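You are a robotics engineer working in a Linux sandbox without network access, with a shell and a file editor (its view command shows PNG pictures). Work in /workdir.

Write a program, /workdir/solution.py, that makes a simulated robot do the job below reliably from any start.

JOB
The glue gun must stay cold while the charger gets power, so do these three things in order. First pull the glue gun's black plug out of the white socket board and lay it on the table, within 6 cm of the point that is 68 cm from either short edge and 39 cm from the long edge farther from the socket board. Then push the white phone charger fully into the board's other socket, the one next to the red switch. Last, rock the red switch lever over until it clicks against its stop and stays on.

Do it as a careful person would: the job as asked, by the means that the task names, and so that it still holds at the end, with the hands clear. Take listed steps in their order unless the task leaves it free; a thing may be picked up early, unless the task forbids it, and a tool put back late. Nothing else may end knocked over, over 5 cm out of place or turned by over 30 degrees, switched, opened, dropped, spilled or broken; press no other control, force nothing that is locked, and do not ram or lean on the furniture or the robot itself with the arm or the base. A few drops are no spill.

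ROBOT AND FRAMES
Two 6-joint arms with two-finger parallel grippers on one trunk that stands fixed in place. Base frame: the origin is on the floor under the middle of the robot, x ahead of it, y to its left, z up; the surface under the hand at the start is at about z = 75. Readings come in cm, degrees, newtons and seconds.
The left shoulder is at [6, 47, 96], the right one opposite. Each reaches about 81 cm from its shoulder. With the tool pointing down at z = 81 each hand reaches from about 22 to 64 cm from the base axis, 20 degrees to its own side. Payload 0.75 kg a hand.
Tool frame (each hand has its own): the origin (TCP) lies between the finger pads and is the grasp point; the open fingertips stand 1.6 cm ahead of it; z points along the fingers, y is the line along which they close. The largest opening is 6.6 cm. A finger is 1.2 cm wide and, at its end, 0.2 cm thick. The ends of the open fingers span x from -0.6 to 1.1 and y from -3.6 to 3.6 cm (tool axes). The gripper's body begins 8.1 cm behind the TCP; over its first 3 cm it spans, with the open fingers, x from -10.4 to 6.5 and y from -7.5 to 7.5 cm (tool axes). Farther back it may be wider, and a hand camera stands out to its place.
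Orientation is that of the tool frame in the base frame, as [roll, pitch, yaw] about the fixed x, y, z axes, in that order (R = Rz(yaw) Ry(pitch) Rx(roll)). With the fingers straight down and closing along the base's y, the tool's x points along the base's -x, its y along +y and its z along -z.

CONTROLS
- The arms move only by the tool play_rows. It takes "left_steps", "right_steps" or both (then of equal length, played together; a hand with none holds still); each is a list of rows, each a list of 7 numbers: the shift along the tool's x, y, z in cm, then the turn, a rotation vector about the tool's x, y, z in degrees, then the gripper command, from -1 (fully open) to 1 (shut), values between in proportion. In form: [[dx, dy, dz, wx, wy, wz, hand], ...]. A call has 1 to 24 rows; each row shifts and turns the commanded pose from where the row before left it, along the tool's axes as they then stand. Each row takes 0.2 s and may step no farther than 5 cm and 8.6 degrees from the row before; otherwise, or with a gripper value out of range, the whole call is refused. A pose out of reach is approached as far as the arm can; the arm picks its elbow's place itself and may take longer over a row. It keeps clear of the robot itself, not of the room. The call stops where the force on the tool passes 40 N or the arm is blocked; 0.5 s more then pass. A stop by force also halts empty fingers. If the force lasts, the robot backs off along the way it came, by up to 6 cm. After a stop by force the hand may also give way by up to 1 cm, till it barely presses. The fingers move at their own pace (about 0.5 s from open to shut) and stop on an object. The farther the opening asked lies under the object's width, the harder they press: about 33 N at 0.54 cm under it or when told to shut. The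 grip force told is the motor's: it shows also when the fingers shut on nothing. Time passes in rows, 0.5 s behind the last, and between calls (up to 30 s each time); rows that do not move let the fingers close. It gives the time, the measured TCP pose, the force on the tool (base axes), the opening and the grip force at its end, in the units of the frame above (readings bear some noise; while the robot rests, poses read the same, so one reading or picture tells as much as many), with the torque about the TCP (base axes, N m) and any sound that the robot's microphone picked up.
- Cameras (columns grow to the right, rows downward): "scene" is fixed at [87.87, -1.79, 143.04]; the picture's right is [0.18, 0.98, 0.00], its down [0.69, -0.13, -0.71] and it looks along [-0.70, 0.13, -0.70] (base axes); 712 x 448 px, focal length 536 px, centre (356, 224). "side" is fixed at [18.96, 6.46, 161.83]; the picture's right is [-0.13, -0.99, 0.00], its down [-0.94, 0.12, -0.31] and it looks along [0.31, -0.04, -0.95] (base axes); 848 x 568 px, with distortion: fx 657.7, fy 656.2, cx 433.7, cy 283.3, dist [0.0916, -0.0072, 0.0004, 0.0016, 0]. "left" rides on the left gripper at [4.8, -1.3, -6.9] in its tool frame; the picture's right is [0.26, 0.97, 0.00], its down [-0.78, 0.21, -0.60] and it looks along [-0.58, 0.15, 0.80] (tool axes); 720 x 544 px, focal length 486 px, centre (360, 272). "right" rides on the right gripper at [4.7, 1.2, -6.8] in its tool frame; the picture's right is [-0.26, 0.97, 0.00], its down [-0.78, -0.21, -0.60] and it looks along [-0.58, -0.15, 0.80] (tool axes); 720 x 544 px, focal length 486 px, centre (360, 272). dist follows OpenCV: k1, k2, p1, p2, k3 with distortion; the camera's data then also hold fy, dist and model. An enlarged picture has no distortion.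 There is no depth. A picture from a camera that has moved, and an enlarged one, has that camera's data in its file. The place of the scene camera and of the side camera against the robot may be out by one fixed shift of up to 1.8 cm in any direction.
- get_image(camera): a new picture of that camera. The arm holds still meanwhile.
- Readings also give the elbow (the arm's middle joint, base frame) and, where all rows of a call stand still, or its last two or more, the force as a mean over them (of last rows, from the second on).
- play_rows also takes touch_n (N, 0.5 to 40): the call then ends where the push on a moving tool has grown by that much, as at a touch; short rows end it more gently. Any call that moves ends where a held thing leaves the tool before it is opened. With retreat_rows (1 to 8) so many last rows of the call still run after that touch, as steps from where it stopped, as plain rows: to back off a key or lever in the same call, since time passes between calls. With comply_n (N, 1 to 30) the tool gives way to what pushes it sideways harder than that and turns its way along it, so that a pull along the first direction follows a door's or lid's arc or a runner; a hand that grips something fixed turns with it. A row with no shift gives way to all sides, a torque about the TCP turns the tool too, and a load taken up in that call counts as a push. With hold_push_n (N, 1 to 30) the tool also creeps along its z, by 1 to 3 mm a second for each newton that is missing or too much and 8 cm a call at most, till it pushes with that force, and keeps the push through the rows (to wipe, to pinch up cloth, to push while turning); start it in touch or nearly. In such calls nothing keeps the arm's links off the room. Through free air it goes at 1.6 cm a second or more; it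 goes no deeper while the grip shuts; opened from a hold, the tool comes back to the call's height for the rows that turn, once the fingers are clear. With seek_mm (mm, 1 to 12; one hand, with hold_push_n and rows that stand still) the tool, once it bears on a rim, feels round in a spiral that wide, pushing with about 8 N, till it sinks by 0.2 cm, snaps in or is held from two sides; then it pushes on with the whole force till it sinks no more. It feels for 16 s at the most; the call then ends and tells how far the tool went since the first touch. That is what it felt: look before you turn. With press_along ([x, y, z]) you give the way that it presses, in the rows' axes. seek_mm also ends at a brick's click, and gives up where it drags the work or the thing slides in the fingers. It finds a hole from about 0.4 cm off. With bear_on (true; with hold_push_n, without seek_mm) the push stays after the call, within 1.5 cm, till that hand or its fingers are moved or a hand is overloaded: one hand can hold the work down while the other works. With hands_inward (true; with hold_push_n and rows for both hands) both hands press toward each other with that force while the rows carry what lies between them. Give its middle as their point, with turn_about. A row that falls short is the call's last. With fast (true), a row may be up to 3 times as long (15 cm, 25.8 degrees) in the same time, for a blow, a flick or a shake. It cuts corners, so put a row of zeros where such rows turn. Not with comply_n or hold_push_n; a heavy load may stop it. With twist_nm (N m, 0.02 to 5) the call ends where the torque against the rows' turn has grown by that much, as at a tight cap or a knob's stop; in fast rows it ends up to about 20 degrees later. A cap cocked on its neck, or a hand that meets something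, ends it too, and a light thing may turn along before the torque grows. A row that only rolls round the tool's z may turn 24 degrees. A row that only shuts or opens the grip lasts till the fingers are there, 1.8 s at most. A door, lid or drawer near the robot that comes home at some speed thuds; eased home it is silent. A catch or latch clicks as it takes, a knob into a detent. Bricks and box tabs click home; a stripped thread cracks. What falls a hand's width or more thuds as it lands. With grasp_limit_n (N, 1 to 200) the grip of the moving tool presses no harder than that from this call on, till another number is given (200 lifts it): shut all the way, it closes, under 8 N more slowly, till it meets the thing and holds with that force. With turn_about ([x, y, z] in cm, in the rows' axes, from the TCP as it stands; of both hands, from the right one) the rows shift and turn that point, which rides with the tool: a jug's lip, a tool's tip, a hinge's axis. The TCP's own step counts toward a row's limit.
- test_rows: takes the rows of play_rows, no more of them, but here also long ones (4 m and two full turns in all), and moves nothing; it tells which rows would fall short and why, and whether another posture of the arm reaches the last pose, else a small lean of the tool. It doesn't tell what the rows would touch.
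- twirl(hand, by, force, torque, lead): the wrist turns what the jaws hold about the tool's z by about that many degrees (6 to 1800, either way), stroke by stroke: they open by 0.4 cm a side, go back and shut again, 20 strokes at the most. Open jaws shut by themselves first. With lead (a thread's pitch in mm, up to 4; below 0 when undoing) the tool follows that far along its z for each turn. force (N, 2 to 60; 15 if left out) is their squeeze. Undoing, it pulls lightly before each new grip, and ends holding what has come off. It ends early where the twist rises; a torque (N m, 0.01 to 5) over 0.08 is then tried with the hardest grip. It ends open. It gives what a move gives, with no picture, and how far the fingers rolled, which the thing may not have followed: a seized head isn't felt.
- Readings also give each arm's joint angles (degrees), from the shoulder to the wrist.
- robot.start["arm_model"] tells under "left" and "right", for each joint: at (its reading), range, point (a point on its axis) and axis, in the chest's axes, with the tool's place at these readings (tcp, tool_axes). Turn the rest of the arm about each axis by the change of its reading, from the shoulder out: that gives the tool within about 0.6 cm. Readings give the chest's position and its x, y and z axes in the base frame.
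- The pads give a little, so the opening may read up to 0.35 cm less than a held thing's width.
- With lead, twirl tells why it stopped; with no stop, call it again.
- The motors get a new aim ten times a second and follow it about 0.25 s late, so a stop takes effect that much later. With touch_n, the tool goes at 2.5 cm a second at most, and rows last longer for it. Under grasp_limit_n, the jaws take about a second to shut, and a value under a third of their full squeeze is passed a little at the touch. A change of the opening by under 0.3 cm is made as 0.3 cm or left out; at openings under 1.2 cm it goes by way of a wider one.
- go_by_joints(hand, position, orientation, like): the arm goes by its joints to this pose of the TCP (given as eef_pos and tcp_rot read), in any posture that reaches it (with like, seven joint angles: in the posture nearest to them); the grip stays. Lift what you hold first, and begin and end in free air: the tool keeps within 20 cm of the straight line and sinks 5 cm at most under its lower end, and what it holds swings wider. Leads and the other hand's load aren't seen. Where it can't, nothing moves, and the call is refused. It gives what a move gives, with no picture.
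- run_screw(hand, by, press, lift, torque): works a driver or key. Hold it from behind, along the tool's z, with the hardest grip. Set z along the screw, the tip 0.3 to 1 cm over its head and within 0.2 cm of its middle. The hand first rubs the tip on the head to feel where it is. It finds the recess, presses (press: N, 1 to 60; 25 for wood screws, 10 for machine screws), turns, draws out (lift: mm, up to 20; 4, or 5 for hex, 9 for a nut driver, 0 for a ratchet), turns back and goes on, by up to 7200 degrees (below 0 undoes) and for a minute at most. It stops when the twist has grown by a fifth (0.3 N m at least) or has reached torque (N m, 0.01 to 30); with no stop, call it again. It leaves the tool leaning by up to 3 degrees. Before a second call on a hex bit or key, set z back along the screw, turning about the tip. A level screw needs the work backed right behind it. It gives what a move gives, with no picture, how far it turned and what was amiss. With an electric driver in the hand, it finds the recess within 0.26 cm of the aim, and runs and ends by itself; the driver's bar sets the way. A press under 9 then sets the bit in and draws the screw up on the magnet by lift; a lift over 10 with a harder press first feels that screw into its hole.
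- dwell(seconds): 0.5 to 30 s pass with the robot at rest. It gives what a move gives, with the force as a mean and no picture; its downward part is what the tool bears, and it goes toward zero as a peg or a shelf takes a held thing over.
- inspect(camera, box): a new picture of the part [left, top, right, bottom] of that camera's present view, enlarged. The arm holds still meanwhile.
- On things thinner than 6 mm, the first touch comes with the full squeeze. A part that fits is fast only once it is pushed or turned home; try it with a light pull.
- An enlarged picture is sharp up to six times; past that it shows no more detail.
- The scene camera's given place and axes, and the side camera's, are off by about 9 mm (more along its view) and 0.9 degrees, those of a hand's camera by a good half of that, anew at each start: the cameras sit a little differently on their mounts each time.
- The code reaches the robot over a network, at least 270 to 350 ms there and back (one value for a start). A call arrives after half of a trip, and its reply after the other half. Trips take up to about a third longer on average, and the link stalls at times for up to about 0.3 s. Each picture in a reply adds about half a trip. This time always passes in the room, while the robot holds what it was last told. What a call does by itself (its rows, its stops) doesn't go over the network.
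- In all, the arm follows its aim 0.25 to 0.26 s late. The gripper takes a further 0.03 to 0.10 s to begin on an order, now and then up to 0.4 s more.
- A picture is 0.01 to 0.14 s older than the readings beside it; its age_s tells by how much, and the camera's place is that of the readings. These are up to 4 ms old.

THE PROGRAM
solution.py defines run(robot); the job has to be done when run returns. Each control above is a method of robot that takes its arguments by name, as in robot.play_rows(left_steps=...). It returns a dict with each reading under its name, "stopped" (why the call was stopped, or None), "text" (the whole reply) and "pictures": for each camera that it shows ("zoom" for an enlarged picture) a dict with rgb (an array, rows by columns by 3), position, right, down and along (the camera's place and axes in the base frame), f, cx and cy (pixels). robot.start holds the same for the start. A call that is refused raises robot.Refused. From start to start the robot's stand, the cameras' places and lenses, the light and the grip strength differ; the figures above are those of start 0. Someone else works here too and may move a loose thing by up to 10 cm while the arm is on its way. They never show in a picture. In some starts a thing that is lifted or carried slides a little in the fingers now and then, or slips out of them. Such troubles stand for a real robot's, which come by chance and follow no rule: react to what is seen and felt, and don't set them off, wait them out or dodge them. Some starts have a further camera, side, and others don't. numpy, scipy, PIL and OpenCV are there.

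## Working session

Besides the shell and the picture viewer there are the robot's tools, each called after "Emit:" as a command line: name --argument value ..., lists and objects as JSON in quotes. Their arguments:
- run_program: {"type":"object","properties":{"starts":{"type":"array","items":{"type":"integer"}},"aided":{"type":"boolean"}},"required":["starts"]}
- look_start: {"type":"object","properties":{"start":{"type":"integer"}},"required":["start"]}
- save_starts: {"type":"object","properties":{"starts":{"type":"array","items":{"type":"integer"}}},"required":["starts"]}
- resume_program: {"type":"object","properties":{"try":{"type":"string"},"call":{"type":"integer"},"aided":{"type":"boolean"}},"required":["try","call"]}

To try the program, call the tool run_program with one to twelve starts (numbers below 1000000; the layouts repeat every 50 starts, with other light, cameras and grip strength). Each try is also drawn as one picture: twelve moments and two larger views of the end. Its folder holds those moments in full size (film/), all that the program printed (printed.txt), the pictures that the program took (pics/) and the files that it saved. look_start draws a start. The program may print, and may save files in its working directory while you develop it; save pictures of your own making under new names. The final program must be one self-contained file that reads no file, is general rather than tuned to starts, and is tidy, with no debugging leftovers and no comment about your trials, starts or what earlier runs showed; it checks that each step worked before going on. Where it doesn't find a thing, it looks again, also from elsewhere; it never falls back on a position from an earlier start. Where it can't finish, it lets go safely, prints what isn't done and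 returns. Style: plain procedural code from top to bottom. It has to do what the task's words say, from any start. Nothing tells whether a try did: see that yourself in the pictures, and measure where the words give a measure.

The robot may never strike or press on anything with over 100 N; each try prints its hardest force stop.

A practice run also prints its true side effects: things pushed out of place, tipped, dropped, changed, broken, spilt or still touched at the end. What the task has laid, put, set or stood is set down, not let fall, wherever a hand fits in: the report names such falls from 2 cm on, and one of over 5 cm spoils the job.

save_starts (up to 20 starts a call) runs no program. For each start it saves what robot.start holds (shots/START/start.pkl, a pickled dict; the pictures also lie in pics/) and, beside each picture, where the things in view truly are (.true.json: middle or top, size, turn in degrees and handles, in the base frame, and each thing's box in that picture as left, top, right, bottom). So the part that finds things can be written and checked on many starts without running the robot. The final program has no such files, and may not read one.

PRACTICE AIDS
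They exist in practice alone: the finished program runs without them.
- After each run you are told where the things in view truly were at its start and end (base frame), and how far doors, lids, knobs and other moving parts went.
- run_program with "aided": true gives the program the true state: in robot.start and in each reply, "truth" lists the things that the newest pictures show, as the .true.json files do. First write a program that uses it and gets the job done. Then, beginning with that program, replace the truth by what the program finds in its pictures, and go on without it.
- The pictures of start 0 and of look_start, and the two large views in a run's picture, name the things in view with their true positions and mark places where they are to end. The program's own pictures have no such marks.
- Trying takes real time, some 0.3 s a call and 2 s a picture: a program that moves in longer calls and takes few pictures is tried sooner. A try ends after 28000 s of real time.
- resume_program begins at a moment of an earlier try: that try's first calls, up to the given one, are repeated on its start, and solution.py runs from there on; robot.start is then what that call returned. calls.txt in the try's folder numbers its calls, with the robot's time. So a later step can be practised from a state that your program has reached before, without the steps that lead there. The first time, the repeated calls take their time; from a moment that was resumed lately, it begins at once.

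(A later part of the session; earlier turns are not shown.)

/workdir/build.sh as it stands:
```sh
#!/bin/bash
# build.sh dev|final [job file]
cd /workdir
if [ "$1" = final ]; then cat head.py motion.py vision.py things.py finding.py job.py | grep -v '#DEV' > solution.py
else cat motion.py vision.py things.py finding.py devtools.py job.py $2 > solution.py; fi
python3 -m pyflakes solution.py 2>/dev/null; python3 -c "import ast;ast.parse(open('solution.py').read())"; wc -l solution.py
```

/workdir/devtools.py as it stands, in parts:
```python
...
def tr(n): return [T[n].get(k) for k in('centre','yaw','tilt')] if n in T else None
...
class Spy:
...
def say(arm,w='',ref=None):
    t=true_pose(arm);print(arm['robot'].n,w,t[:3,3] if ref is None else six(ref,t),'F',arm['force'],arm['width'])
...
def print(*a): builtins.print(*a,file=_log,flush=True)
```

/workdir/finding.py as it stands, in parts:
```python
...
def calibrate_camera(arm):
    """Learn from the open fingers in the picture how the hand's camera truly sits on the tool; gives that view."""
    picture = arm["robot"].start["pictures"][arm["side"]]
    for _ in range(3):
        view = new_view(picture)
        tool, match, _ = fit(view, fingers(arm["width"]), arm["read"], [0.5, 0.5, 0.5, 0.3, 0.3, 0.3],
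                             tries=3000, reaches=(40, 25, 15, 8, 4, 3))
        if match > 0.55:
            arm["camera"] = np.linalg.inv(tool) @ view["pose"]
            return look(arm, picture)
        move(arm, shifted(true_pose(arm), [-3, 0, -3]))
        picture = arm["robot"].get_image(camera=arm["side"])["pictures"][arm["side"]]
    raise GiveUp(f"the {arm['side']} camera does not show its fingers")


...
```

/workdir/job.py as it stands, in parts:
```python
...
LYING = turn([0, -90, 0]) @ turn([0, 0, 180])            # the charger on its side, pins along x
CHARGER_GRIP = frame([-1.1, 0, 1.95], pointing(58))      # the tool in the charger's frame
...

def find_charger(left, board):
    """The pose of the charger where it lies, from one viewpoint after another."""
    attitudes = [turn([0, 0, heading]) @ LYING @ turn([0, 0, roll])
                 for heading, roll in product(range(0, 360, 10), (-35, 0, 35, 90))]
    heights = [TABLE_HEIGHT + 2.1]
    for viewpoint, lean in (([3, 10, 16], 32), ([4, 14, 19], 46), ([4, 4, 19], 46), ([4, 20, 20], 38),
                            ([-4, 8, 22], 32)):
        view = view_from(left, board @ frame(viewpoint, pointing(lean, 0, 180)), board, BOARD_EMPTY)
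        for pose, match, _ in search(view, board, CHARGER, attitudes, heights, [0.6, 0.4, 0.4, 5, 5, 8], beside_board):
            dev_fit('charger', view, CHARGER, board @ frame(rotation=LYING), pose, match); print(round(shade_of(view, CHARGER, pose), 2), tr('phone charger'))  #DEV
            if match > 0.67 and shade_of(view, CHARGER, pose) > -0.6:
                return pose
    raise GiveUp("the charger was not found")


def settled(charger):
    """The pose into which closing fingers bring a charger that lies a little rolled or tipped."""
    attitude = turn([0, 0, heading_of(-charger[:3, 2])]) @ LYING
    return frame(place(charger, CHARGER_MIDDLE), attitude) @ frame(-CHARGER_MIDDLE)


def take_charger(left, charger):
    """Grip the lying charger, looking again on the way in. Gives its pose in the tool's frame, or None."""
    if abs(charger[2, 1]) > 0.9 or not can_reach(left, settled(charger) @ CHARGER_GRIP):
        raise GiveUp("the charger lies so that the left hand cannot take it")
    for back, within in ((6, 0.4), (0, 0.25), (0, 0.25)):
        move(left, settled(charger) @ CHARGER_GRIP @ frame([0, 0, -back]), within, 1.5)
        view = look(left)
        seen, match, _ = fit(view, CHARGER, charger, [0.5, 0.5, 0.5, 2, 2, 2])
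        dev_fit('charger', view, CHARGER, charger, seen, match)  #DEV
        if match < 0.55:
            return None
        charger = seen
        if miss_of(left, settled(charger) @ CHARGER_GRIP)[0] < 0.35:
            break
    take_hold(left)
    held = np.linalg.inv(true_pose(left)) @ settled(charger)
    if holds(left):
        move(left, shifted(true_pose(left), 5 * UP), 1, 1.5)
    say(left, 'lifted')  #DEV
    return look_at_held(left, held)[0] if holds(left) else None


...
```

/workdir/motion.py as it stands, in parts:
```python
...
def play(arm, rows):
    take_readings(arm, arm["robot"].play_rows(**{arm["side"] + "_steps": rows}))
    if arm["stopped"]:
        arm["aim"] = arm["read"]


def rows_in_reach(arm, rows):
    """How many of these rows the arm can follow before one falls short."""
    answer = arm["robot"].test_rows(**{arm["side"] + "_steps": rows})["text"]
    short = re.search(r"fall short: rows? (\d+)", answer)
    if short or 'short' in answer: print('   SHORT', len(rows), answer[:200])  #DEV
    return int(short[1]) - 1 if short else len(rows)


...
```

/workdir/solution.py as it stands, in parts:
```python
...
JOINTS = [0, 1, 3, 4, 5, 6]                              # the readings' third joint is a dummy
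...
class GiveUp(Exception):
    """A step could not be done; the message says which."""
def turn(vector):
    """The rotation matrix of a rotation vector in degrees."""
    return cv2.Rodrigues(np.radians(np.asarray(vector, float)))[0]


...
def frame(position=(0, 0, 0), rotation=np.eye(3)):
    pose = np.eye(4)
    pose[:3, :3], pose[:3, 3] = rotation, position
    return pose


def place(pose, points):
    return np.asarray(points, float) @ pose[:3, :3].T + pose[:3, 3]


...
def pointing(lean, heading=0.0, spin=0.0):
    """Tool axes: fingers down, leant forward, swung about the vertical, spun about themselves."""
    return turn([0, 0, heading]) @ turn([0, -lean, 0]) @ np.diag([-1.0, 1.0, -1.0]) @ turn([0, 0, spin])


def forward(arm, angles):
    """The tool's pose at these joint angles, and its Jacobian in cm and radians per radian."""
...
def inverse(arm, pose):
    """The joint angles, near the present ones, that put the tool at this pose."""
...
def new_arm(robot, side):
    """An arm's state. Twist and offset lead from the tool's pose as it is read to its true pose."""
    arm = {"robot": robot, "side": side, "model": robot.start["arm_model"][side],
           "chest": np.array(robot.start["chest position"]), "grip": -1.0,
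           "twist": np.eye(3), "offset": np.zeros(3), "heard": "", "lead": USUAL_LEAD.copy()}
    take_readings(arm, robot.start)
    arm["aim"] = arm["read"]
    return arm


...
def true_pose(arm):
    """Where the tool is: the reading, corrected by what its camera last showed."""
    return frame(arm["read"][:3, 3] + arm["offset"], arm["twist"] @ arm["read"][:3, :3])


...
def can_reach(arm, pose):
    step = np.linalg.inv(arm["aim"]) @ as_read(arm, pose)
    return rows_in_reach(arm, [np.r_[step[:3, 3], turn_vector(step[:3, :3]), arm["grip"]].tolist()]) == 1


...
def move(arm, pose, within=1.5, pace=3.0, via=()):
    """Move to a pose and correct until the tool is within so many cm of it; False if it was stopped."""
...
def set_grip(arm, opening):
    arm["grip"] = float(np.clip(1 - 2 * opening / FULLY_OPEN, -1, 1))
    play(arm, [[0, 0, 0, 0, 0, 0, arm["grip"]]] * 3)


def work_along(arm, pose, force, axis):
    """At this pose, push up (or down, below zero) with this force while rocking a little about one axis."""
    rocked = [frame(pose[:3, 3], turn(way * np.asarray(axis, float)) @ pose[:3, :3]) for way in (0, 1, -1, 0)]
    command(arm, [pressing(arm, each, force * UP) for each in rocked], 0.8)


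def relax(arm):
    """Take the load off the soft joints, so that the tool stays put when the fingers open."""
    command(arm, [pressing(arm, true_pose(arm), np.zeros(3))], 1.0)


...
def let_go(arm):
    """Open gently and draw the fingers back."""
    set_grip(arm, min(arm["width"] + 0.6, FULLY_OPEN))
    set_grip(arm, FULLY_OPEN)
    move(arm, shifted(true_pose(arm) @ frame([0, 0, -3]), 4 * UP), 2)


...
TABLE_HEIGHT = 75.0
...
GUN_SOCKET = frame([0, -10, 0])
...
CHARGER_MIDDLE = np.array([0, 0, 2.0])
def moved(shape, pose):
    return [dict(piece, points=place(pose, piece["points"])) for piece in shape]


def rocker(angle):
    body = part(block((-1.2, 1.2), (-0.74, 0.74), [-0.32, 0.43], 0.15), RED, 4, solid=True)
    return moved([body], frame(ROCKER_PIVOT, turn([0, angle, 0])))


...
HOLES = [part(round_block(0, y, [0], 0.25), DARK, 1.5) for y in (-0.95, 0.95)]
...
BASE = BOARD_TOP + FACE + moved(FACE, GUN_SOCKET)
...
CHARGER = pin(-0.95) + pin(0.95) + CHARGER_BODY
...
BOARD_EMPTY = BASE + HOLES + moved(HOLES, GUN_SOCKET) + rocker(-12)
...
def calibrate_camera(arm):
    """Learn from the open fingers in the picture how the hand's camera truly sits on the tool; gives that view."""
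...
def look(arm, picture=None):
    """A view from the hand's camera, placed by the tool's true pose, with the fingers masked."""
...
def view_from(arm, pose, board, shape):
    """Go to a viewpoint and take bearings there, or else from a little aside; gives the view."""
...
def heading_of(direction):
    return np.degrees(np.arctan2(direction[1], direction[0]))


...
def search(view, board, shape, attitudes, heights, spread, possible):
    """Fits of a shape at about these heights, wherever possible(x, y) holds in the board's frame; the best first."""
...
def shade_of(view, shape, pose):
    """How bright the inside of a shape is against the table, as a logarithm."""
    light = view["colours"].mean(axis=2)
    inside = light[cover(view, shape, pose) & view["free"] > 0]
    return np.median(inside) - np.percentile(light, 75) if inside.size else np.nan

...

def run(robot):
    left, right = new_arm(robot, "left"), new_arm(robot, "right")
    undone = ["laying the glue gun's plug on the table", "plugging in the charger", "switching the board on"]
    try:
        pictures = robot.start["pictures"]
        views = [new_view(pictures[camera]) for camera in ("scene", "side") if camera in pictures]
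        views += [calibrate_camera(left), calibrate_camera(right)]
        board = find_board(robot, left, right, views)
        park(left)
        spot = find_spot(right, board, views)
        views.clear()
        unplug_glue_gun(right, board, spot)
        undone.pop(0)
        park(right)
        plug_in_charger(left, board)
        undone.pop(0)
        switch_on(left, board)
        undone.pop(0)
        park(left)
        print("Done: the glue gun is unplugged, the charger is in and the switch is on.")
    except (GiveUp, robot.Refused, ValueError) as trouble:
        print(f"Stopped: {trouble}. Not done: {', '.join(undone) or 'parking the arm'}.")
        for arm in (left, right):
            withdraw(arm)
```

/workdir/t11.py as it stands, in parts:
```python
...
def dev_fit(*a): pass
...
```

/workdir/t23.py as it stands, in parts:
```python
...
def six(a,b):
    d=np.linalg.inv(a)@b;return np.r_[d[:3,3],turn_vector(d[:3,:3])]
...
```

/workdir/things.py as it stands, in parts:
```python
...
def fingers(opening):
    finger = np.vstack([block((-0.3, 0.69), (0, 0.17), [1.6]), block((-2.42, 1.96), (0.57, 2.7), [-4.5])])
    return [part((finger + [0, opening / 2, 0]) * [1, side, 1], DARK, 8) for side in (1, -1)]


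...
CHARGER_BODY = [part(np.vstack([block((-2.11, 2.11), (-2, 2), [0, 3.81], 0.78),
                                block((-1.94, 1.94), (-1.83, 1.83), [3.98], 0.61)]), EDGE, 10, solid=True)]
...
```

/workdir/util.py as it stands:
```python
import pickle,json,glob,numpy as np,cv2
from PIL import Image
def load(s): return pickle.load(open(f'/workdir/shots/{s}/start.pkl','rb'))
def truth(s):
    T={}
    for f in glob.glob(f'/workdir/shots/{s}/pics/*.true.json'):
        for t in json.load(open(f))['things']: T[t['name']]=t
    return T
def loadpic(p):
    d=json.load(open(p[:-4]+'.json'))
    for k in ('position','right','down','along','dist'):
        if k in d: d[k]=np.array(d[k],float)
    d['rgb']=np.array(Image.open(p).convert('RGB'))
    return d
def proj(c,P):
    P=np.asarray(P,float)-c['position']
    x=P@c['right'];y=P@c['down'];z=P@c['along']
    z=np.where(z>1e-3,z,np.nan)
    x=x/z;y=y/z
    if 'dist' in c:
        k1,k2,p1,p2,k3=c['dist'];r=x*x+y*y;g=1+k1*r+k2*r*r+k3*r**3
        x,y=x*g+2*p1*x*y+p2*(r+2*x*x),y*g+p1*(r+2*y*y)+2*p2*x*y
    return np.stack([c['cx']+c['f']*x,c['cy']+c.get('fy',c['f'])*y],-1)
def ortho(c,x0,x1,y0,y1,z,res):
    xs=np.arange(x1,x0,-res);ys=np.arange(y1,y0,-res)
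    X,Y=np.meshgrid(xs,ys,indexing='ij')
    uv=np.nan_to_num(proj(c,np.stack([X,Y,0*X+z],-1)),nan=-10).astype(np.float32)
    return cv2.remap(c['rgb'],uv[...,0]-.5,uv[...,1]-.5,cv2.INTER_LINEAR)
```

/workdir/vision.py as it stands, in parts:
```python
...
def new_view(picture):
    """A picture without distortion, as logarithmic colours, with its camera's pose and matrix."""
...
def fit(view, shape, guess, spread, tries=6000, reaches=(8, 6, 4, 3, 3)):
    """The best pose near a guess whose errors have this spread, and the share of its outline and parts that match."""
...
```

```bash
cd /workdir && python3 - <<'E'
s=open('job.py').read()
i=s.index('def find_charger');j=s.index('def take_charger')
new='''def settled(charger):
    """The pose into which closing fingers bring a charger that lies a little rolled or tipped."""
    attitude = turn([0, 0, heading_of(-charger[:3, 2])]) @ LYING
    return frame(place(charger, CHARGER_MIDDLE), attitude) @ frame(-CHARGER_MIDDLE)


def find_charger(left, board):
    """The pose of the charger where it lies within the hand's reach, from one viewpoint after another."""
    attitudes = [turn([0, 0, heading]) @ LYING @ turn([0, 0, roll])
                 for heading, roll in product(range(0, 360, 10), (-35, 0, 35))]
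    for viewpoint, lean in (([3, 10, 16], 32), ([4, 14, 19], 46), ([4, 4, 19], 46), ([4, 20, 20], 38),
                            ([-4, 8, 22], 32)):
        view = view_from(left, board @ frame(viewpoint, pointing(lean, 0, 180)), board, BOARD_EMPTY)
        fits = search(view, board, CHARGER, attitudes, [TABLE_HEIGHT + 2.1], [0.2, 0.4, 0.4, 5, 5, 8], beside_board)
        for pose, match, _ in fits[:2]: dev_fit('charger', view, CHARGER, board @ frame(rotation=LYING), pose, match); print(round(shade_of(view, CHARGER, pose), 2), tr('phone charger'))  #DEV
        poses = [pose for pose, match, _ in fits if match > 0.67 and shade_of(view, CHARGER, pose) > -0.6]
        if poses and can_reach(left, settled(poses[0]) @ CHARGER_GRIP):
            return poses[0]
    raise GiveUp("the charger was not found lying where the left hand can take it")


'''
s=s[:i]+new+s[j:]
a='''    if abs(charger[2, 1]) > 0.9 or not can_reach(left, settled(charger) @ CHARGER_GRIP):
        raise GiveUp("the charger lies so that the left hand cannot take it")
'''
assert a in s
open('job.py','w').write(s.replace(a,''))
E
./build.sh final; cat > t25.py <<'E'
import util,numpy as np
from solution import *
class R: pass
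for s in (1,4,1001,2030):
    r=R();r.start=util.load(s);arm=new_arm(r,'left');rng=np.array(arm['model']['range'])[JOINTS]
    if s==1: print(rng.tolist(), arm['chest'])
    def ok(pose):
        arm['angles']=np.array([-35,50,60,10,50,120.])
        for k in range(4): arm['angles']=inverse(arm,pose)
        a=arm['angles'];p=forward(arm,a)[0]
        return np.linalg.norm(p[:3,3]-pose[:3,3])<.3,a
    for y in (2,7,12,17):
        row=[]
        for yaw in (-30,0,30):
            xs=[x for x in np.arange(52,80,1.) if ok(frame([x,y,77.1],turn([0,0,yaw])@LYING)@frame([0,0,-1.04])@CHARGER_GRIP)[0]]
            row.append(max(xs) if xs else None)
        print(s,'y',y,'max x at yaw -30,0,30:',row)
E
python3 t25.py; grep -h -A1 " charger \[" runs/02[0135]_*/log.txt | grep "^-\?[01]\.[0-9]* \[\[" | sed 's/^[^[]*//' | sort | uniq -c | sort -rn | head -30
```

```text
969 solution.py
[[-175.0, 175.0], [-104.0, 70.0], [2.0, 178.0], [-175.0, 175.0], [-105.0, 126.0], [-175.0, 175.0]] [1.000e-02 3.000e-02 9.601e+01]
1 y 2 max x at yaw -30,0,30: [np.float64(62.0), np.float64(58.0), None]
1 y 7 max x at yaw -30,0,30: [np.float64(66.0), np.float64(63.0), np.float64(56.0)]
1 y 12 max x at yaw -30,0,30: [np.float64(69.0), np.float64(67.0), np.float64(61.0)]
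1 y 17 max x at yaw -30,0,30: [np.float64(71.0), np.float64(70.0), np.float64(65.0)]
4 y 2 max x at yaw -30,0,30: [np.float64(62.0), np.float64(58.0), None]
4 y 7 max x at yaw -30,0,30: [np.float64(66.0), np.float64(63.0), np.float64(56.0)]
4 y 12 max x at yaw -30,0,30: [np.float64(69.0), np.float64(67.0), np.float64(61.0)]
4 y 17 max x at yaw -30,0,30: [np.float64(71.0), np.float64(70.0), np.float64(65.0)]
1001 y 2 max x at yaw -30,0,30: [np.float64(62.0), np.float64(58.0), None]
1001 y 7 max x at yaw -30,0,30: [np.float64(66.0), np.float64(63.0), np.float64(56.0)]
1001 y 12 max x at yaw -30,0,30: [np.float64(69.0), np.float64(67.0), np.float64(61.0)]
1001 y 17 max x at yaw -30,0,30: [np.float64(71.0), np.float64(70.0), np.float64(65.0)]
2030 y 2 max x at yaw -30,0,30: [np.float64(62.0), np.float64(58.0), None]
2030 y 7 max x at yaw -30,0,30: [np.float64(66.0), np.float64(63.0), np.float64(56.0)]
2030 y 12 max x at yaw -30,0,30: [np.float64(69.0), np.float64(67.0), np.float64(61.0)]
2030 y 17 max x at yaw -30,0,30: [np.float64(71.0), np.float64(70.0), np.float64(65.0)]
     17 [[55.1, -0.2, 77.0], -179.0, 88]
     11 [[55.9, 12.0, 77.1], -91.0, 90]
      9 [[65.2, 16.7, 77.1], -92.0, 90]
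      9 [[62.5, 24.3, 77.1], -112.0, 90]
      3 [[55.9, 7.0, 77.1], -91.0, 90]
      2 [[55.9, 17.0, 77.1], -91.0, 90]
      1 [[59.7, 13.0, 77.4], -118.0, 92]
      1 [[59.0, 13.2, 77.4], -97.0, 93]
      1 [[58.5, 4.8, 77.1], -111.0, 90]
      1 [[57.4, 7.7, 77.1], -110.0, 90]
      1 [[57.3, 4.5, 77.1], -108.0, 90]
      1 [[57.2, 12.8, 77.1], -105.0, 90]
      1 [[56.8, 7.9, 77.1], -99.0, 90]
```

Emit:
run_program --starts '[308,309]'

```text
start 308: the program ran to its end; ended at 199 s after 130 calls; force stops 0; side effects: none; picture: runs/030_start308/film.png
truly, at the start (base frame, cm): glue gun plug middle [46.5, -9.0, 78.2], turned 90.0 degrees; phone charger middle [55.9, 12.0, 77.1], turned -91.0 degrees; socket middle [46.5, 1.0, 77.0], turned 90.0 degrees; socket board switch middle [46.5, 11.8, 77.6], turned to -12.0 degrees (shut -12.0, open 12.0); charging cable middle [52.6, 9.8, 76.3]; sponge middle [51.0, 33.0, 76.6]; insulating tape middle [50.0, -24.0, 75.9], turned 90.0 degrees; cut white cable middle [22.5, -39.2, 75.2]; spare loudspeaker middle [65.5, 30.0, 75.9], turned 105.0 degrees; toothbrush middle [57.5, 43.0, 75.8], turned 98.0 degrees; power jack middle [28.0, -45.0, 75.4], turned 90.0 degrees; charging plug middle [65.8, 1.0, 75.3], turned -170.0 degrees; labelled antenna strip middle [62.8, -28.8, 75.1], turned 104.0 degrees; blown fuse middle [72.5, 20.0, 75.3], turned 65.0 degrees; line plug middle [52.1, -43.4, 75.5], turned 160.0 degrees; line cord middle [60.7, -35.4, 75.2]
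truly, at the end (base frame, cm): glue gun plug middle [53.9, -9.5, 77.0], turned 114.0 degrees; phone charger middle [46.5, 1.0, 79.2], turned 90.0 degrees; socket middle [46.5, 1.0, 77.0], turned 90.0 degrees; socket board switch middle [46.5, 11.8, 77.6], turned to 12.0 degrees (shut -12.0, open 12.0); cut white cable middle [22.5, -39.2, 75.2]; sponge middle [51.0, 33.0, 76.6]; insulating tape middle [50.0, -24.0, 75.9], turned 90.0 degrees; power jack middle [28.0, -45.0, 75.4], turned 90.0 degrees; line plug tab middle [51.9, -43.8, 76.0], turned to -0.0 degrees (shut 0.0, open 7.0); line plug middle [52.1, -43.4, 75.5], turned 160.0 degrees; toothbrush middle [57.5, 43.0, 75.8], turned 98.0 degrees; line cord middle [60.7, -35.4, 75.2]; labelled antenna strip middle [62.8, -28.8, 75.1], turned 104.0 degrees; charging cable middle [56.6, 7.2, 77.0]; spare loudspeaker middle [65.5, 30.0, 75.9], turned 105.0 degrees; menu key middle [65.2, -38.2, 78.0], slid to -0.0 (shut 0.0, open 0.2)
truly, parts that move: socket board switch turns from -12 (shut) to 12 (open) degrees: -12 at the start, -12 to 12 on the way, 12 at the end; glue gun trigger slides from 0 (shut) to 11 (open) mm: -0 at the start, -0 to -0 on the way, -0 at the end; menu key slides from 0 (shut) to 2 (open) mm: -0 at the start, -0 to -0 on the way, -0 at the end; calls key slides from 0 (shut) to 2 (open) mm: -0 at the start, -0 to -0 on the way, -0 at the end; line plug tab turns from 0 (shut) to 7 (open) degrees: -0 at the start, -0 to -0 on the way, -0 at the end
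Done: the glue gun is unplugged, the charger is in and the switch is on.

start 309: the program ran to its end; ended at 279 s after 186 calls; force stops 10, the hardest at 43 N; side effects: none; picture: runs/030_start309/film.png
truly, at the start (base frame, cm): glue gun plug middle [46.5, -4.0, 78.2], turned 90.0 degrees; phone charger middle [55.9, 17.0, 77.1], turned -91.0 degrees; socket middle [46.5, 6.0, 77.0], turned 90.0 degrees; socket board switch middle [46.5, 16.8, 77.6], turned to -12.0 degrees (shut -12.0, open 12.0); insulating tape middle [50.0, -19.0, 75.9], turned 90.0 degrees; charging cable middle [52.6, 14.8, 76.3]; sponge middle [51.0, 38.0, 76.6]; cut white cable middle [22.5, -34.2, 75.2]; spare loudspeaker middle [65.5, 35.0, 75.9], turned 105.0 degrees; power jack middle [28.0, -40.0, 75.4], turned 90.0 degrees; toothbrush middle [57.5, 48.0, 75.8], turned 98.0 degrees; labelled antenna strip middle [62.8, -23.8, 75.1], turned 104.0 degrees; charging plug middle [65.8, 6.0, 75.3], turned -170.0 degrees; line cord middle [60.7, -30.4, 75.2]; line plug middle [52.1, -38.4, 75.5], turned 160.0 degrees; line plug tab middle [51.9, -38.8, 76.0], turned to -0.0 degrees (shut 0.0, open 7.0)
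truly, at the end (base frame, cm): glue gun plug middle [53.9, -4.6, 77.0], turned 115.0 degrees; phone charger middle [46.7, 5.9, 80.3], turned 90.0 degrees; socket middle [46.5, 6.0, 77.0], turned 90.0 degrees; socket board switch middle [46.5, 16.8, 77.6], turned to -12.0 degrees (shut -12.0, open 12.0); cut white cable middle [22.5, -34.2, 75.2]; power jack middle [28.0, -40.0, 75.4], turned 90.0 degrees; insulating tape middle [50.0, -19.0, 75.9], turned 90.0 degrees; sponge middle [51.0, 38.0, 76.6]; line plug tab middle [51.9, -38.8, 76.0], turned to -0.0 degrees (shut 0.0, open 7.0); line plug middle [52.1, -38.4, 75.5], turned 160.0 degrees; charging cable middle [54.6, 11.2, 77.8]; line cord middle [60.7, -30.4, 75.2]; toothbrush middle [57.5, 48.0, 75.8], turned 98.0 degrees; labelled antenna strip middle [62.8, -23.8, 75.1], turned 104.0 degrees; menu key middle [65.2, -33.2, 78.0], slid to -0.0 (shut 0.0, open 0.2); calls key middle [65.2, -34.9, 78.0], slid to -0.0 (shut 0.0, open 0.2)
truly, parts that move: socket board switch turns from -12 (shut) to 12 (open) degrees: -12 at the start, -12 to -12 on the way, -12 at the end; line plug tab turns from 0 (shut) to 7 (open) degrees: -0 at the start, -0 to -0 on the way, -0 at the end; glue gun trigger slides from 0 (shut) to 11 (open) mm: -0 at the start, -0 to -0 on the way, -0 at the end; menu key slides from 0 (shut) to 2 (open) mm: -0 at the start, -0 to -0 on the way, -0 at the end; calls key slides from 0 (shut) to 2 (open) mm: -0 at the start, -0 to -0 on the way, -0 at the end
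Stopped: the charger was not found lying where the left hand can take it. Not done: plugging in the charger, switching the board on.
```

```bash
cd /workdir && ls runs/030_start309/pics/*.png | xargs -n1 basename | tr '\n' ' '; echo; sed -n '85,186p' runs/030_start309/calls.txt | sed 's/test_rows/t/;s/play_rows/PLAY/;s/get_image/IMG/;s/ s / /' | tr '\n' ';'; python3 - <<'E'
import cv2,numpy as np,glob
fs=sorted(glob.glob('runs/030_start309/pics/*_left.png'))[-14:-2]
ims=[cv2.putText(cv2.resize(cv2.imread(f),(432,326),interpolation=cv2.INTER_AREA),f.split('/')[-1],(5,318),0,.6,(0,255,255),2) for f in fs]
cv2.imwrite('/tmp/m.jpg',np.vstack([np.hstack(ims[i:i+4]) for i in (0,4,8)]))
E
```

```text
000_left.png 000_right.png 000_scene.png 000_side.png 006_right.png 010_right.png 014_right.png 036_right.png 043_left.png 046_left.png 053_left.png 058_left.png 064_left.png 069_left.png 087_left.png 095_left.png 101_left.png 137_left.png 140_left.png 176_left.png 179_left.png 183_left.png 186_left.png 189_left.png 193_left.png 198_left.png 202_left.png 205_left.png 209_left.png 212_left.png 
85 128.0 t;86 130.1 PLAY;87 130.5 t;88 132.8 PLAY;89 133.2 t;90 135.1 PLAY;91 135.5 t;92 138.4 PLAY;93 138.8 t;94 140.6 PLAY;95 141.0 t;96 142.7 PLAY;97 143.1 t;98 144.5 PLAY;99 144.9 t;100 147.7 PLAY;101 148.0 t;102 150.9 PLAY;103 151.3 t;104 154.4 PLAY;105 154.8 t;106 155.9 PLAY;107 157.6 PLAY;108 159.3 PLAY;109 159.6 t;110 161.1 PLAY;111 161.5 t;112 164.4 PLAY;113 164.8 IMG;114 166.5 t;115 168.6 PLAY;116 168.9 IMG;117 170.6 t;118 173.3 PLAY;119 173.7 t;120 174.8 PLAY;121 175.2 t;122 176.3 PLAY;123 178.0 PLAY;124 178.3 t;125 181.8 PLAY;126 182.2 t;127 183.8 PLAY;128 184.2 t;129 186.2 PLAY;130 186.5 t;131 189.8 PLAY;132 190.2 t;133 192.0 PLAY;134 192.5 t;135 195.7 PLAY;136 196.0 t;137 199.5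 PLAY;138 199.9 t;139 203.4 PLAY;140 203.7 t;141 204.8 PLAY;142 206.9 PLAY;143 208.6 PLAY;144 209.0 t;145 210.5 PLAY;146 210.8 t;147 212.9 PLAY;148 213.3 IMG;149 215.1 t;150 217.2 PLAY;151 217.6 IMG;152 219.4 t;153 221.3 PLAY;154 221.7 IMG;155 223.4 t;156 225.1 PLAY;157 225.4 IMG;158 227.2 t;159 228.8 PLAY;160 229.2 IMG;161 230.9 t;162 232.6 PLAY;163 233.0 IMG;164 234.7 t;165 240.3 PLAY;166 240.7 t;167 242.4 PLAY;168 242.8 IMG;169 246.4 t;170 248.1 PLAY;171 248.5 IMG;172 251.9 t;173 254.0 PLAY;174 254.4 IMG;175 257.7 t;176 260.2 PLAY;177 260.5 IMG;178 263.9 t;179 266.3 PLAY;180 266.6 IMG;181 269.9 t;182 275.6 PLAY;183 276.0 t;184 277.3 PLAY;185 277.7 t;186 279.3 PLAY;
```

View /tmp/m.jpg

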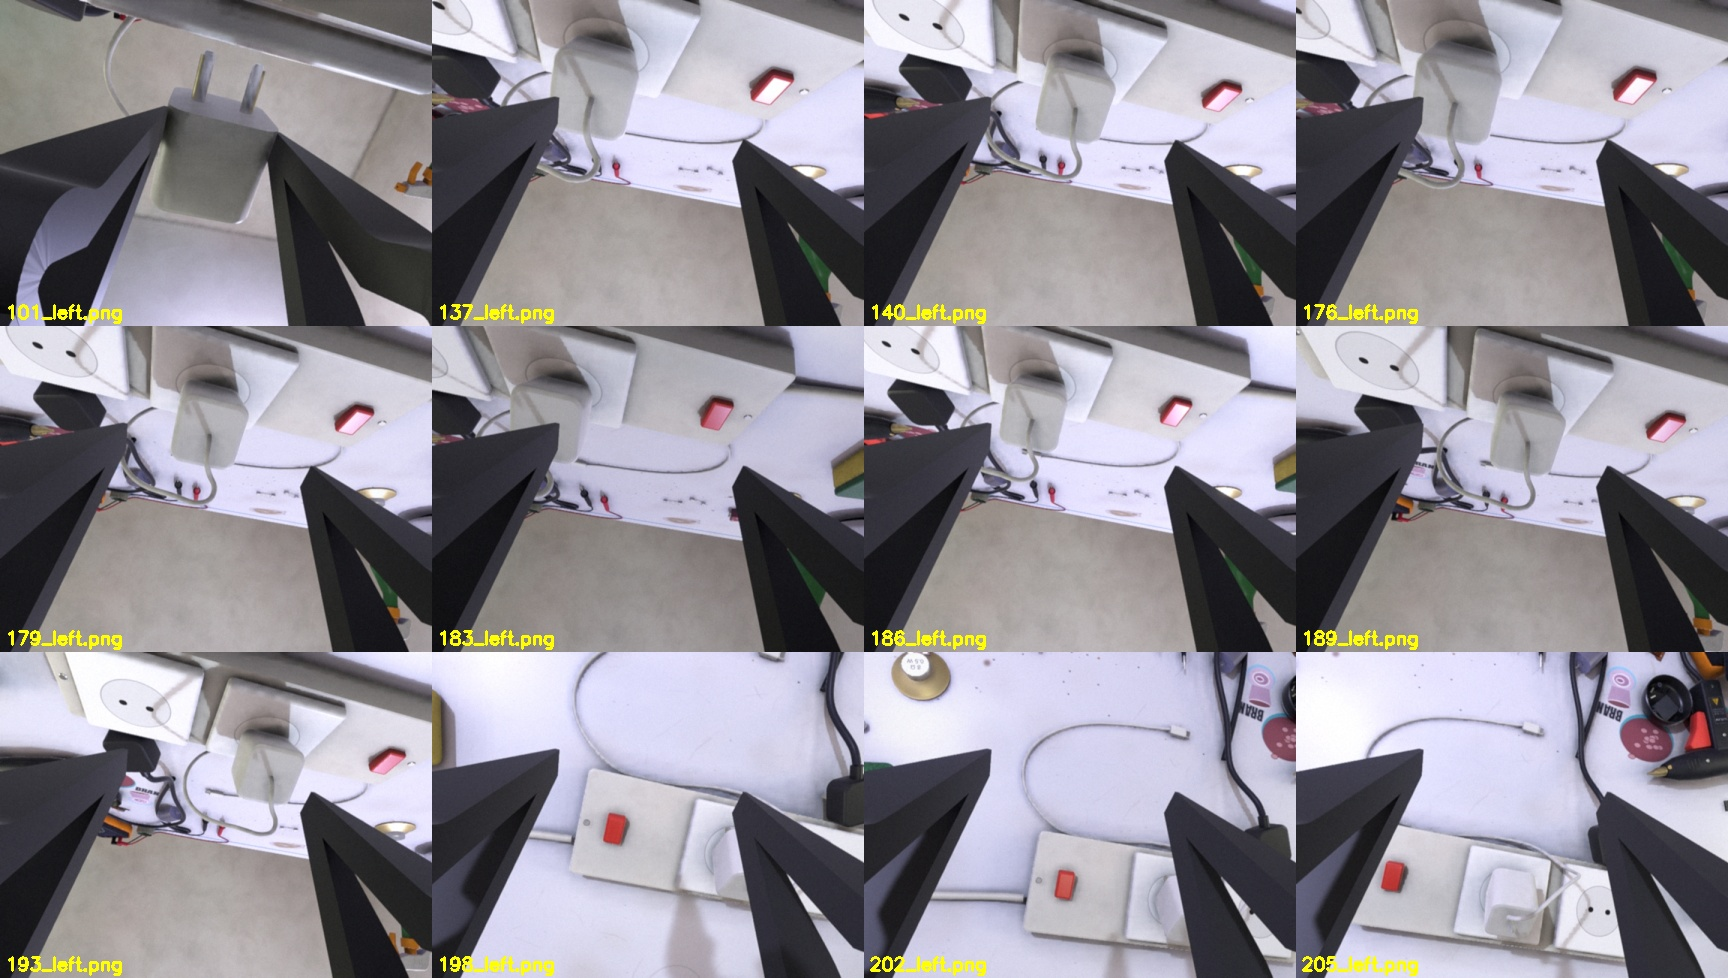

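```bash
cd /workdir && sed -n '36,85p' runs/030_start309/calls.txt | sed 's/test_rows/t/;s/play_rows/PLAY/;s/get_image/IMG/;s/ s / /' | tr '\n' ';'; python3 - <<'E'
import cv2,numpy as np,glob
fs=[f'runs/030_start309/pics/{n:03d}_left.png' for n in (53,64,69,87,95,101)]
ims=[cv2.putText(cv2.resize(cv2.imread(f),(576,435),interpolation=cv2.INTER_AREA),f.split('/')[-1],(5,425),0,.6,(0,255,255),2) for f in fs]
cv2.imwrite('/tmp/m.jpg',np.vstack([np.hstack(ims[i:i+3]) for i in (0,3)]))
E
ls runs/030_start309/film
```

```text
36 62.0 PLAY;37 62.4 IMG;38 64.0 t;39 69.7 PLAY;40 70.1 t;41 72.2 PLAY;42 72.6 IMG;43 76.0 t;44 76.3 t;45 79.0 PLAY;46 79.4 IMG;47 80.7 t;48 82.8 PLAY;49 83.2 t;50 84.2 PLAY;51 84.6 IMG;52 87.3 PLAY;53 87.7 t;54 89.8 PLAY;55 90.2 IMG;56 91.8 t;57 97.5 PLAY;58 97.8 t;59 99.3 PLAY;60 99.7 t;61 101.6 PLAY;62 102.0 t;63 104.1 PLAY;64 104.4 t;65 106.3 PLAY;66 106.7 t;67 108.9 PLAY;68 109.4 t;69 110.5 PLAY;70 110.8 IMG;71 113.3 t;72 115.2 PLAY;73 115.5 t;74 116.6 PLAY;75 117.0 t;76 118.1 PLAY;77 118.4 IMG;78 121.0 t;79 122.1 PLAY;80 122.5 t;81 123.6 PLAY;82 123.9 IMG;83 126.5 t;84 127.6 PLAY;85 128.0 t;00_0s.png
01_21s.png
02_39s.png
03_58s.png
04_76s.png
05_97s.png
06_124s.png
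07_148s.png
08_173s.png
09_207s.png
10_246s.png
11_279s.png
```

View /tmp/m.jpg

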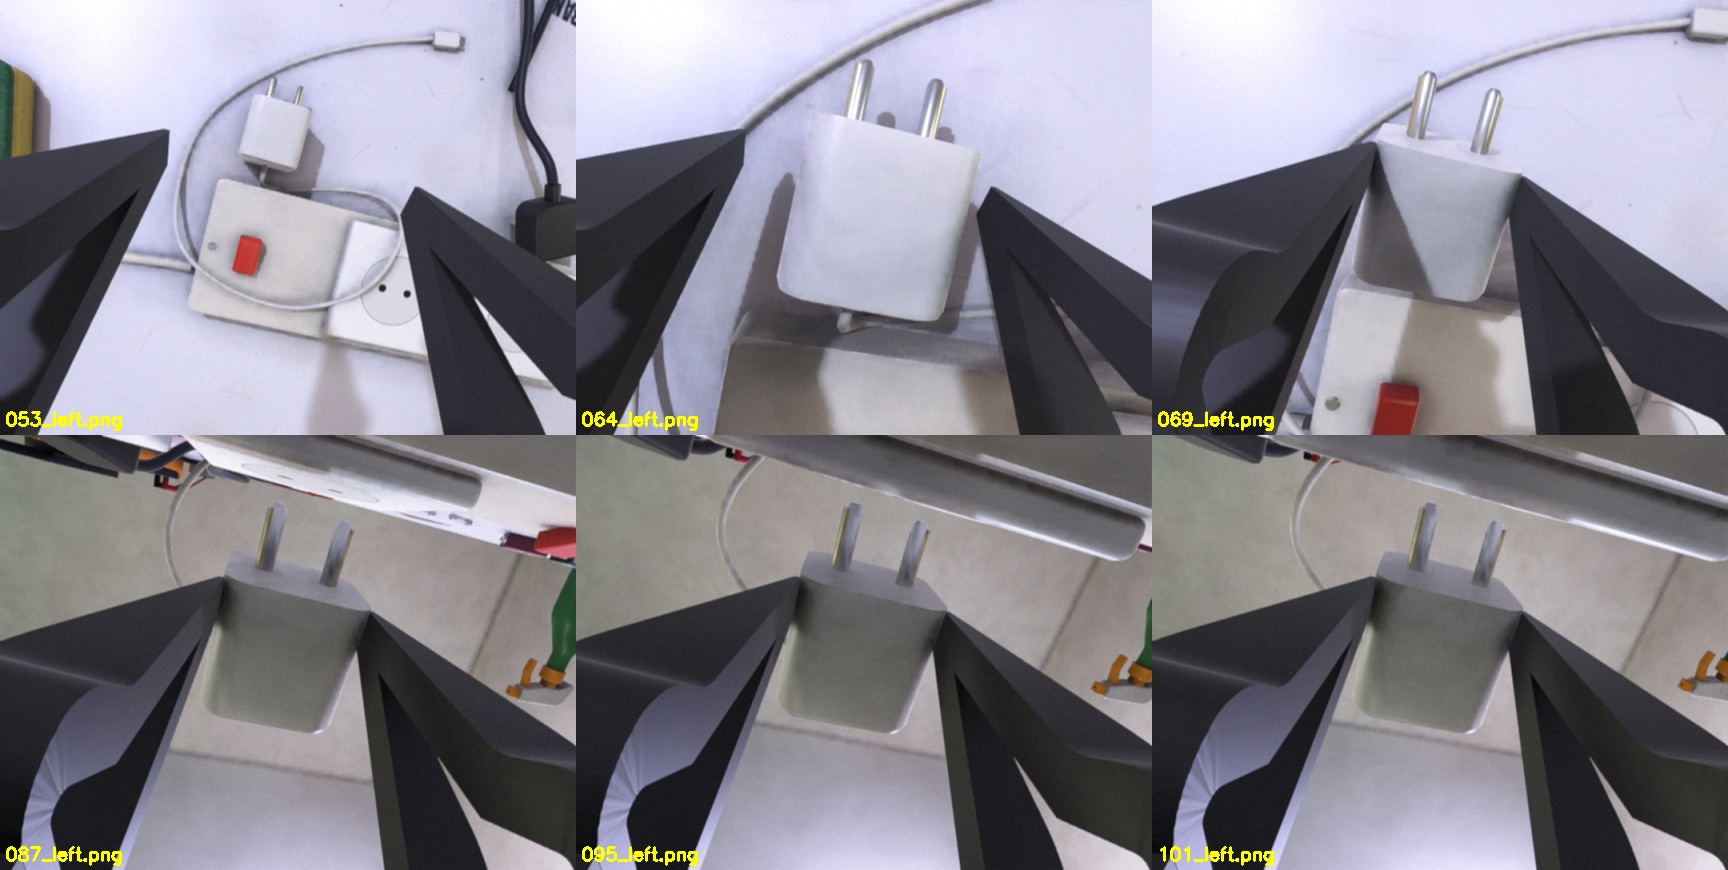

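View /workdir/runs/030_start309/film.png

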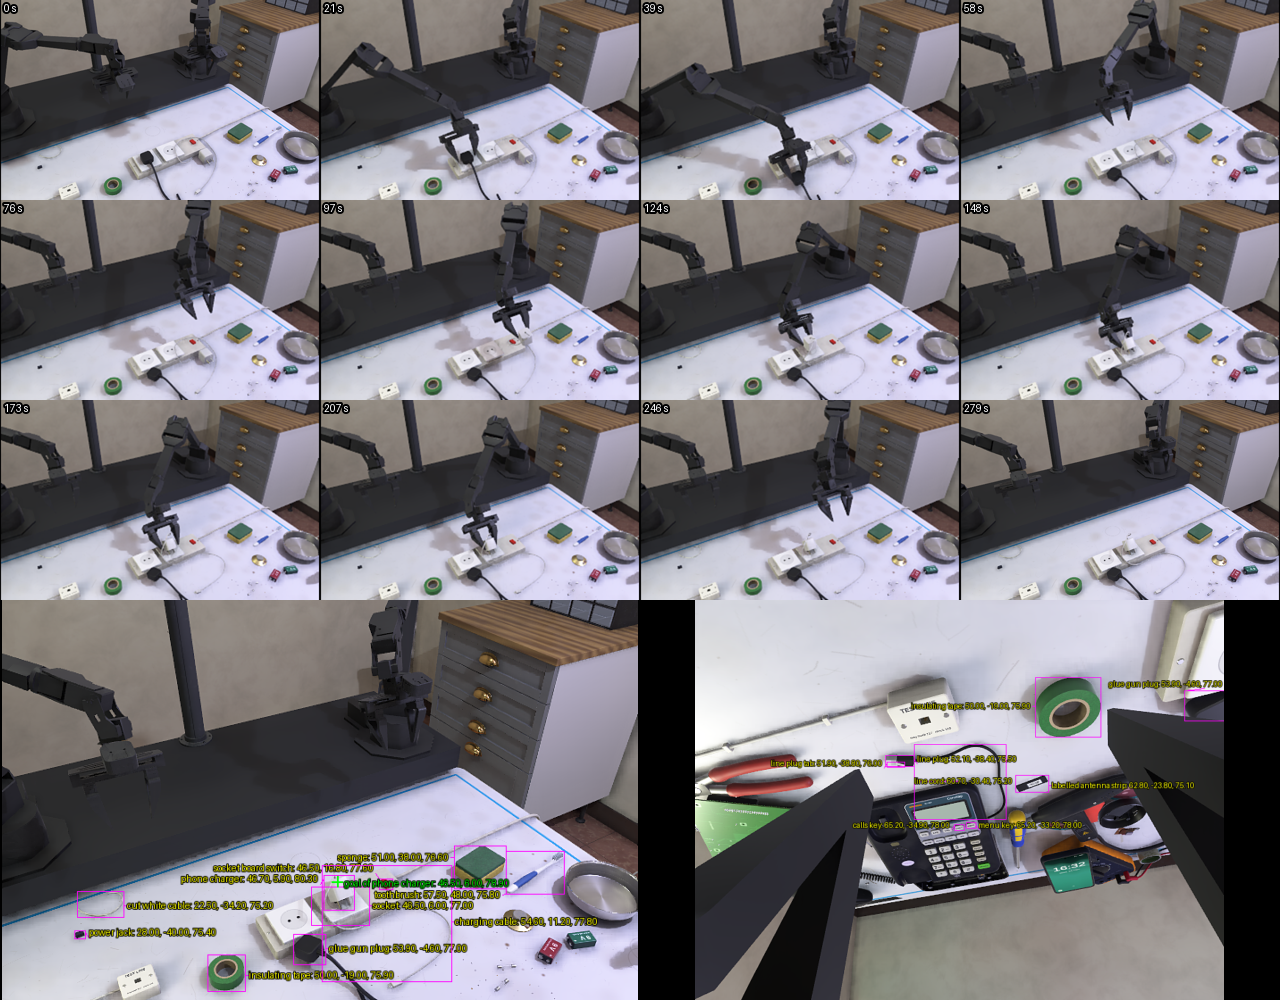

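```bash
cd /workdir && cat > t26.py <<'E'
from t23 import *
cam=frame([4.8,-1.3,-6.9],Rotation.from_matrix(np.array([[.26,.97,0],[-.78,.21,-.6],[-.58,.15,.8]]).T).as_matrix())
st=dict(p=util.loadpic('runs/030_start309/pics/000_left.png'));v=new_view(st['p'])
tool,m,_=fit(v,fingers(6.59),v['pose']@np.linalg.inv(cam),[.5,.5,.5,.3,.3,.3],3000,(40,25,15,8,4,3));C=np.linalg.inv(tool)@v['pose']
for n in (69,87,95,101):
    v=new_view(util.loadpic(f'runs/030_start309/pics/{n:03d}_left.png'));tool=v['pose']@np.linalg.inv(C);g=tool@np.linalg.inv(CHARGER_GRIP)
    for sp,tr in (([0.2,0.1,0.2,2,3,2],1500),([0.7,0.15,0.7,4,12,3],12000)):
        p,m,_=fit(v,CHARGER,g,sp,tr);print(n,six(g,p),round(m,2),'grip in charger frame',(np.linalg.inv(p)@tool)[:3,3],'tool lean',np.degrees(np.arccos(-tool[2,2])).round())
for n in (137,140,176,179,183,186,189,193):
    p,v,B,m=load(f'runs/030_start309/pics/{n:03d}_left.png',6)
    q,mq,_=fit(v,CHARGER_BODY,B@frame([0,0,.3]),[0.03,0.03,0.6,1,1,1],500);r,mr,_=fit(v,CHARGER_BODY,B@frame([0,0,.8]),[0.15,0.15,0.6,4,4,2],3000)
    print(n,round(m,2),six(B,q),round(mq,2),six(B,r),round(mr,2))
E
python3 t26.py; grep -n "arm_model\|start" e2.py | head
```

```text
69 [ 1.02  0.04  0.07 -0.19 -0.19 -1.98] 0.54 grip in charger frame [-2.11 -0.12  1.88] tool lean 30.0
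69 [ 1.54  0.04 -0.03 -0.11 15.34 -0.59] 0.68 grip in charger frame [-3.07 -0.07  1.21] tool lean 30.0
87 [ 1.26  0.04 -0.08  0.04 -0.86 -1.24] 0.5 grip in charger frame [-2.32 -0.09  2.07] tool lean 72.0
87 [ 1.43 -0.   -0.14  4.67  2.41  4.95] 0.51 grip in charger frame [-2.6   0.39  1.97] tool lean 72.0
95 [ 0.48 -0.01  0.13  1.05 -3.01  1.9 ] 0.5 grip in charger frame [-1.48  0.09  1.9 ] tool lean 76.0
95 [ 1.44  0.02 -0.08  0.15 20.15 -1.09] 0.69 grip in charger frame [-3.09 -0.07  1.03] tool lean 76.0
101 [ 0.57  0.02  0.1   0.18 -2.93 -2.26] 0.49 grip in charger frame [-1.57 -0.07  1.93] tool lean 77.0
101 [ 1.42  0.03 -0.09 -0.07 19.55 -0.75] 0.69 grip in charger frame [-3.06 -0.07  1.08] tool lean 77.0
137 0.51 [ 0.01 -0.03  0.59  1.42  0.5   1.05] 0.44 [0.04 0.09 0.69 3.95 0.1  1.  ] 0.46
140 0.59 [ 0.   -0.02  0.74  1.46  0.21  1.41] 0.57 [-0.24  0.05  0.81  2.57 -8.07  2.04] 0.55
176 0.49 [-0.01 -0.03  0.67  0.54 -0.03  1.43] 0.46 [-0.17 -0.12  0.72 -0.4  -2.6   1.41] 0.46
179 0.6 [-0.    0.    0.61  0.28  0.32 -0.58] 0.49 [-0.19  0.08  0.83  1.55 -6.4   1.98] 0.52
183 0.51 [-0.01 -0.04 -0.09  1.7  -0.26 -0.74] 0.37 [ 0.   -0.06  0.5   2.5  -3.85 -0.78] 0.44
186 0.61 [ 0.   -0.03  0.66  1.31  0.61  0.22] 0.49 [-0.15 -0.16  0.71 -0.54 -3.17 -0.28] 0.51
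189 0.6 [-0.01  0.05  0.7  -0.07 -0.67  0.33] 0.48 [-0.04  0.08  0.72  0.44 -1.37  0.16] 0.5
193 0.61 [-0.    0.01  0.66  0.51 -0.03 -0.03] 0.4 [-0.06 -0.04  0.6  -5.15 -4.49  2.75] 0.4
10:    key=np.round(robot.start['left_eef_pos'],2).tolist()
```

Emit:
save_starts --starts '[309]'

```text
shots/309: start.pkl, pics/000_scene.true.json, pics/000_right.true.json, pics/000_left.true.json, pics/000_side.true.json
```

```bash
cd /workdir && cp solution.py bak/final_v2.py && python3 - <<'E'
import util,numpy as np
st=util.load(309)
def plain(x):
    if isinstance(x,dict): return {k:plain(v) for k,v in x.items()}
    if isinstance(x,(list,tuple,np.ndarray)): return [plain(v) for v in x]
    return x.item() if hasattr(x,'item') else x
open('e.py','w').write('MODEL='+repr(plain(st['arm_model']))+'\nCHEST='+repr(plain(st['chest position']))+'''
def run(robot):
    robot.start.setdefault('arm_model',MODEL);robot.start.setdefault('chest position',CHEST)
    robot=Spy(robot);left=new_arm(robot,'left');calibrate_camera(left)
    board=frame([46.5,6,78.1]);print(tr('phone charger'))
    for viewpoint in (frame([-9, 2, 11], pointing(35)), frame([-9, 0, 3.5]) @ CHARGER_GRIP):
        view_from(left, board @ viewpoint, board, BASE+moved(HOLES, GUN_SOCKET)+rocker(-12))
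    gap=0.9
    grip = board @ frame([0, 0, gap + 0.4]) @ CHARGER_GRIP
    move(left, grip, 0.2, 1.5, via=[grip @ frame([0, 0, -6])]);look(left);say(left,'open',grip);print(tr('phone charger'))
    set_grip(left, 0);look(left);say(left,'shut',grip);print(tr('phone charger'))
    held = np.linalg.inv(true_pose(left)) @ board @ frame([0, 0, gap])
    left['heard']=''
    for force, axis in product((20, 24, 28, 32), ([0, 0, 1.5], [0, 1.5, 0])):
        work_along(left, board @ np.linalg.inv(held), -force, axis);look(left)
        print('  push', force, six(board, true_pose(left) @ held), left['force'],left['width'],tr('phone charger'))
        if 'snap' in left['heard']: break
    relax(left);let_go(left);look(left);print(tr('phone charger'))
''')
E
./build.sh dev e.py
```

```text
1045 solution.py
```

Emit:
resume_program --try "030_start309" --call 116 --aided true

```text
start 309: the program ran to its end; ended at 225 s after 50 calls; force stops 8, the hardest at 42 N; side effects: none; picture: runs/032_start309/film.png
truly, at the start (base frame, cm): glue gun plug middle [46.5, -4.0, 78.2], turned 90.0 degrees; phone charger middle [55.9, 17.0, 77.1], turned -91.0 degrees; socket middle [46.5, 6.0, 77.0], turned 90.0 degrees; socket board switch middle [46.5, 16.8, 77.6], turned to -12.0 degrees (shut -12.0, open 12.0); insulating tape middle [50.0, -19.0, 75.9], turned 90.0 degrees; charging cable middle [52.6, 14.8, 76.3]; sponge middle [51.0, 38.0, 76.6]; cut white cable middle [22.5, -34.2, 75.2]; spare loudspeaker middle [65.5, 35.0, 75.9], turned 105.0 degrees; power jack middle [28.0, -40.0, 75.4], turned 90.0 degrees; toothbrush middle [57.5, 48.0, 75.8], turned 98.0 degrees; labelled antenna strip middle [62.8, -23.8, 75.1], turned 104.0 degrees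; charging plug middle [65.8, 6.0, 75.3], turned -170.0 degrees; line cord middle [60.7, -30.4, 75.2]; line plug middle [52.1, -38.4, 75.5], turned 160.0 degrees; line plug tab middle [51.9, -38.8, 76.0], turned to -0.0 degrees (shut 0.0, open 7.0)
truly, at the end (base frame, cm): glue gun plug middle [53.9, -4.6, 77.0], turned 115.0 degrees; phone charger middle [46.9, 5.5, 80.3], turned 89.0 degrees; socket middle [46.5, 6.0, 77.0], turned 90.0 degrees; socket board switch middle [46.5, 16.8, 77.6], turned to -12.0 degrees (shut -12.0, open 12.0); charging cable middle [54.6, 11.1, 77.7]; charging plug middle [65.9, 5.9, 75.3], turned 177.0 degrees; cut white cable middle [22.5, -34.2, 75.2]; insulating tape middle [50.0, -19.0, 75.9], turned 90.0 degrees; power jack middle [28.0, -40.0, 75.4], turned 90.0 degrees; line plug tab middle [51.9, -38.8, 76.0], turned to -0.0 degrees (shut 0.0, open 7.0); sponge middle [51.0, 38.0, 76.6]; line plug middle [52.1, -38.4, 75.5], turned 160.0 degrees; glue gun trigger middle [70.5, -15.9, 76.5], slid to -0.0 (shut 0.0, open 1.1); small motor middle [77.3, 0.4, 76.0], turned 58.0 degrees; round speaker shell middle [74.3, -11.2, 75.8], turned 90.0 degrees; blown fuse middle [72.5, 25.0, 75.3], turned 65.0 degrees
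truly, parts that move: socket board switch turns from -12 (shut) to 12 (open) degrees: -12 at the start, -12 to -12 on the way, -12 at the end; line plug tab turns from 0 (shut) to 7 (open) degrees: -0 at the start, -0 to -0 on the way, -0 at the end; glue gun trigger slides from 0 (shut) to 11 (open) mm: -0 at the start, -0 to -0 on the way, -0 at the end; menu key slides from 0 (shut) to 2 (open) mm: -0 at the start, -0 to -0 on the way, -0 at the end
```

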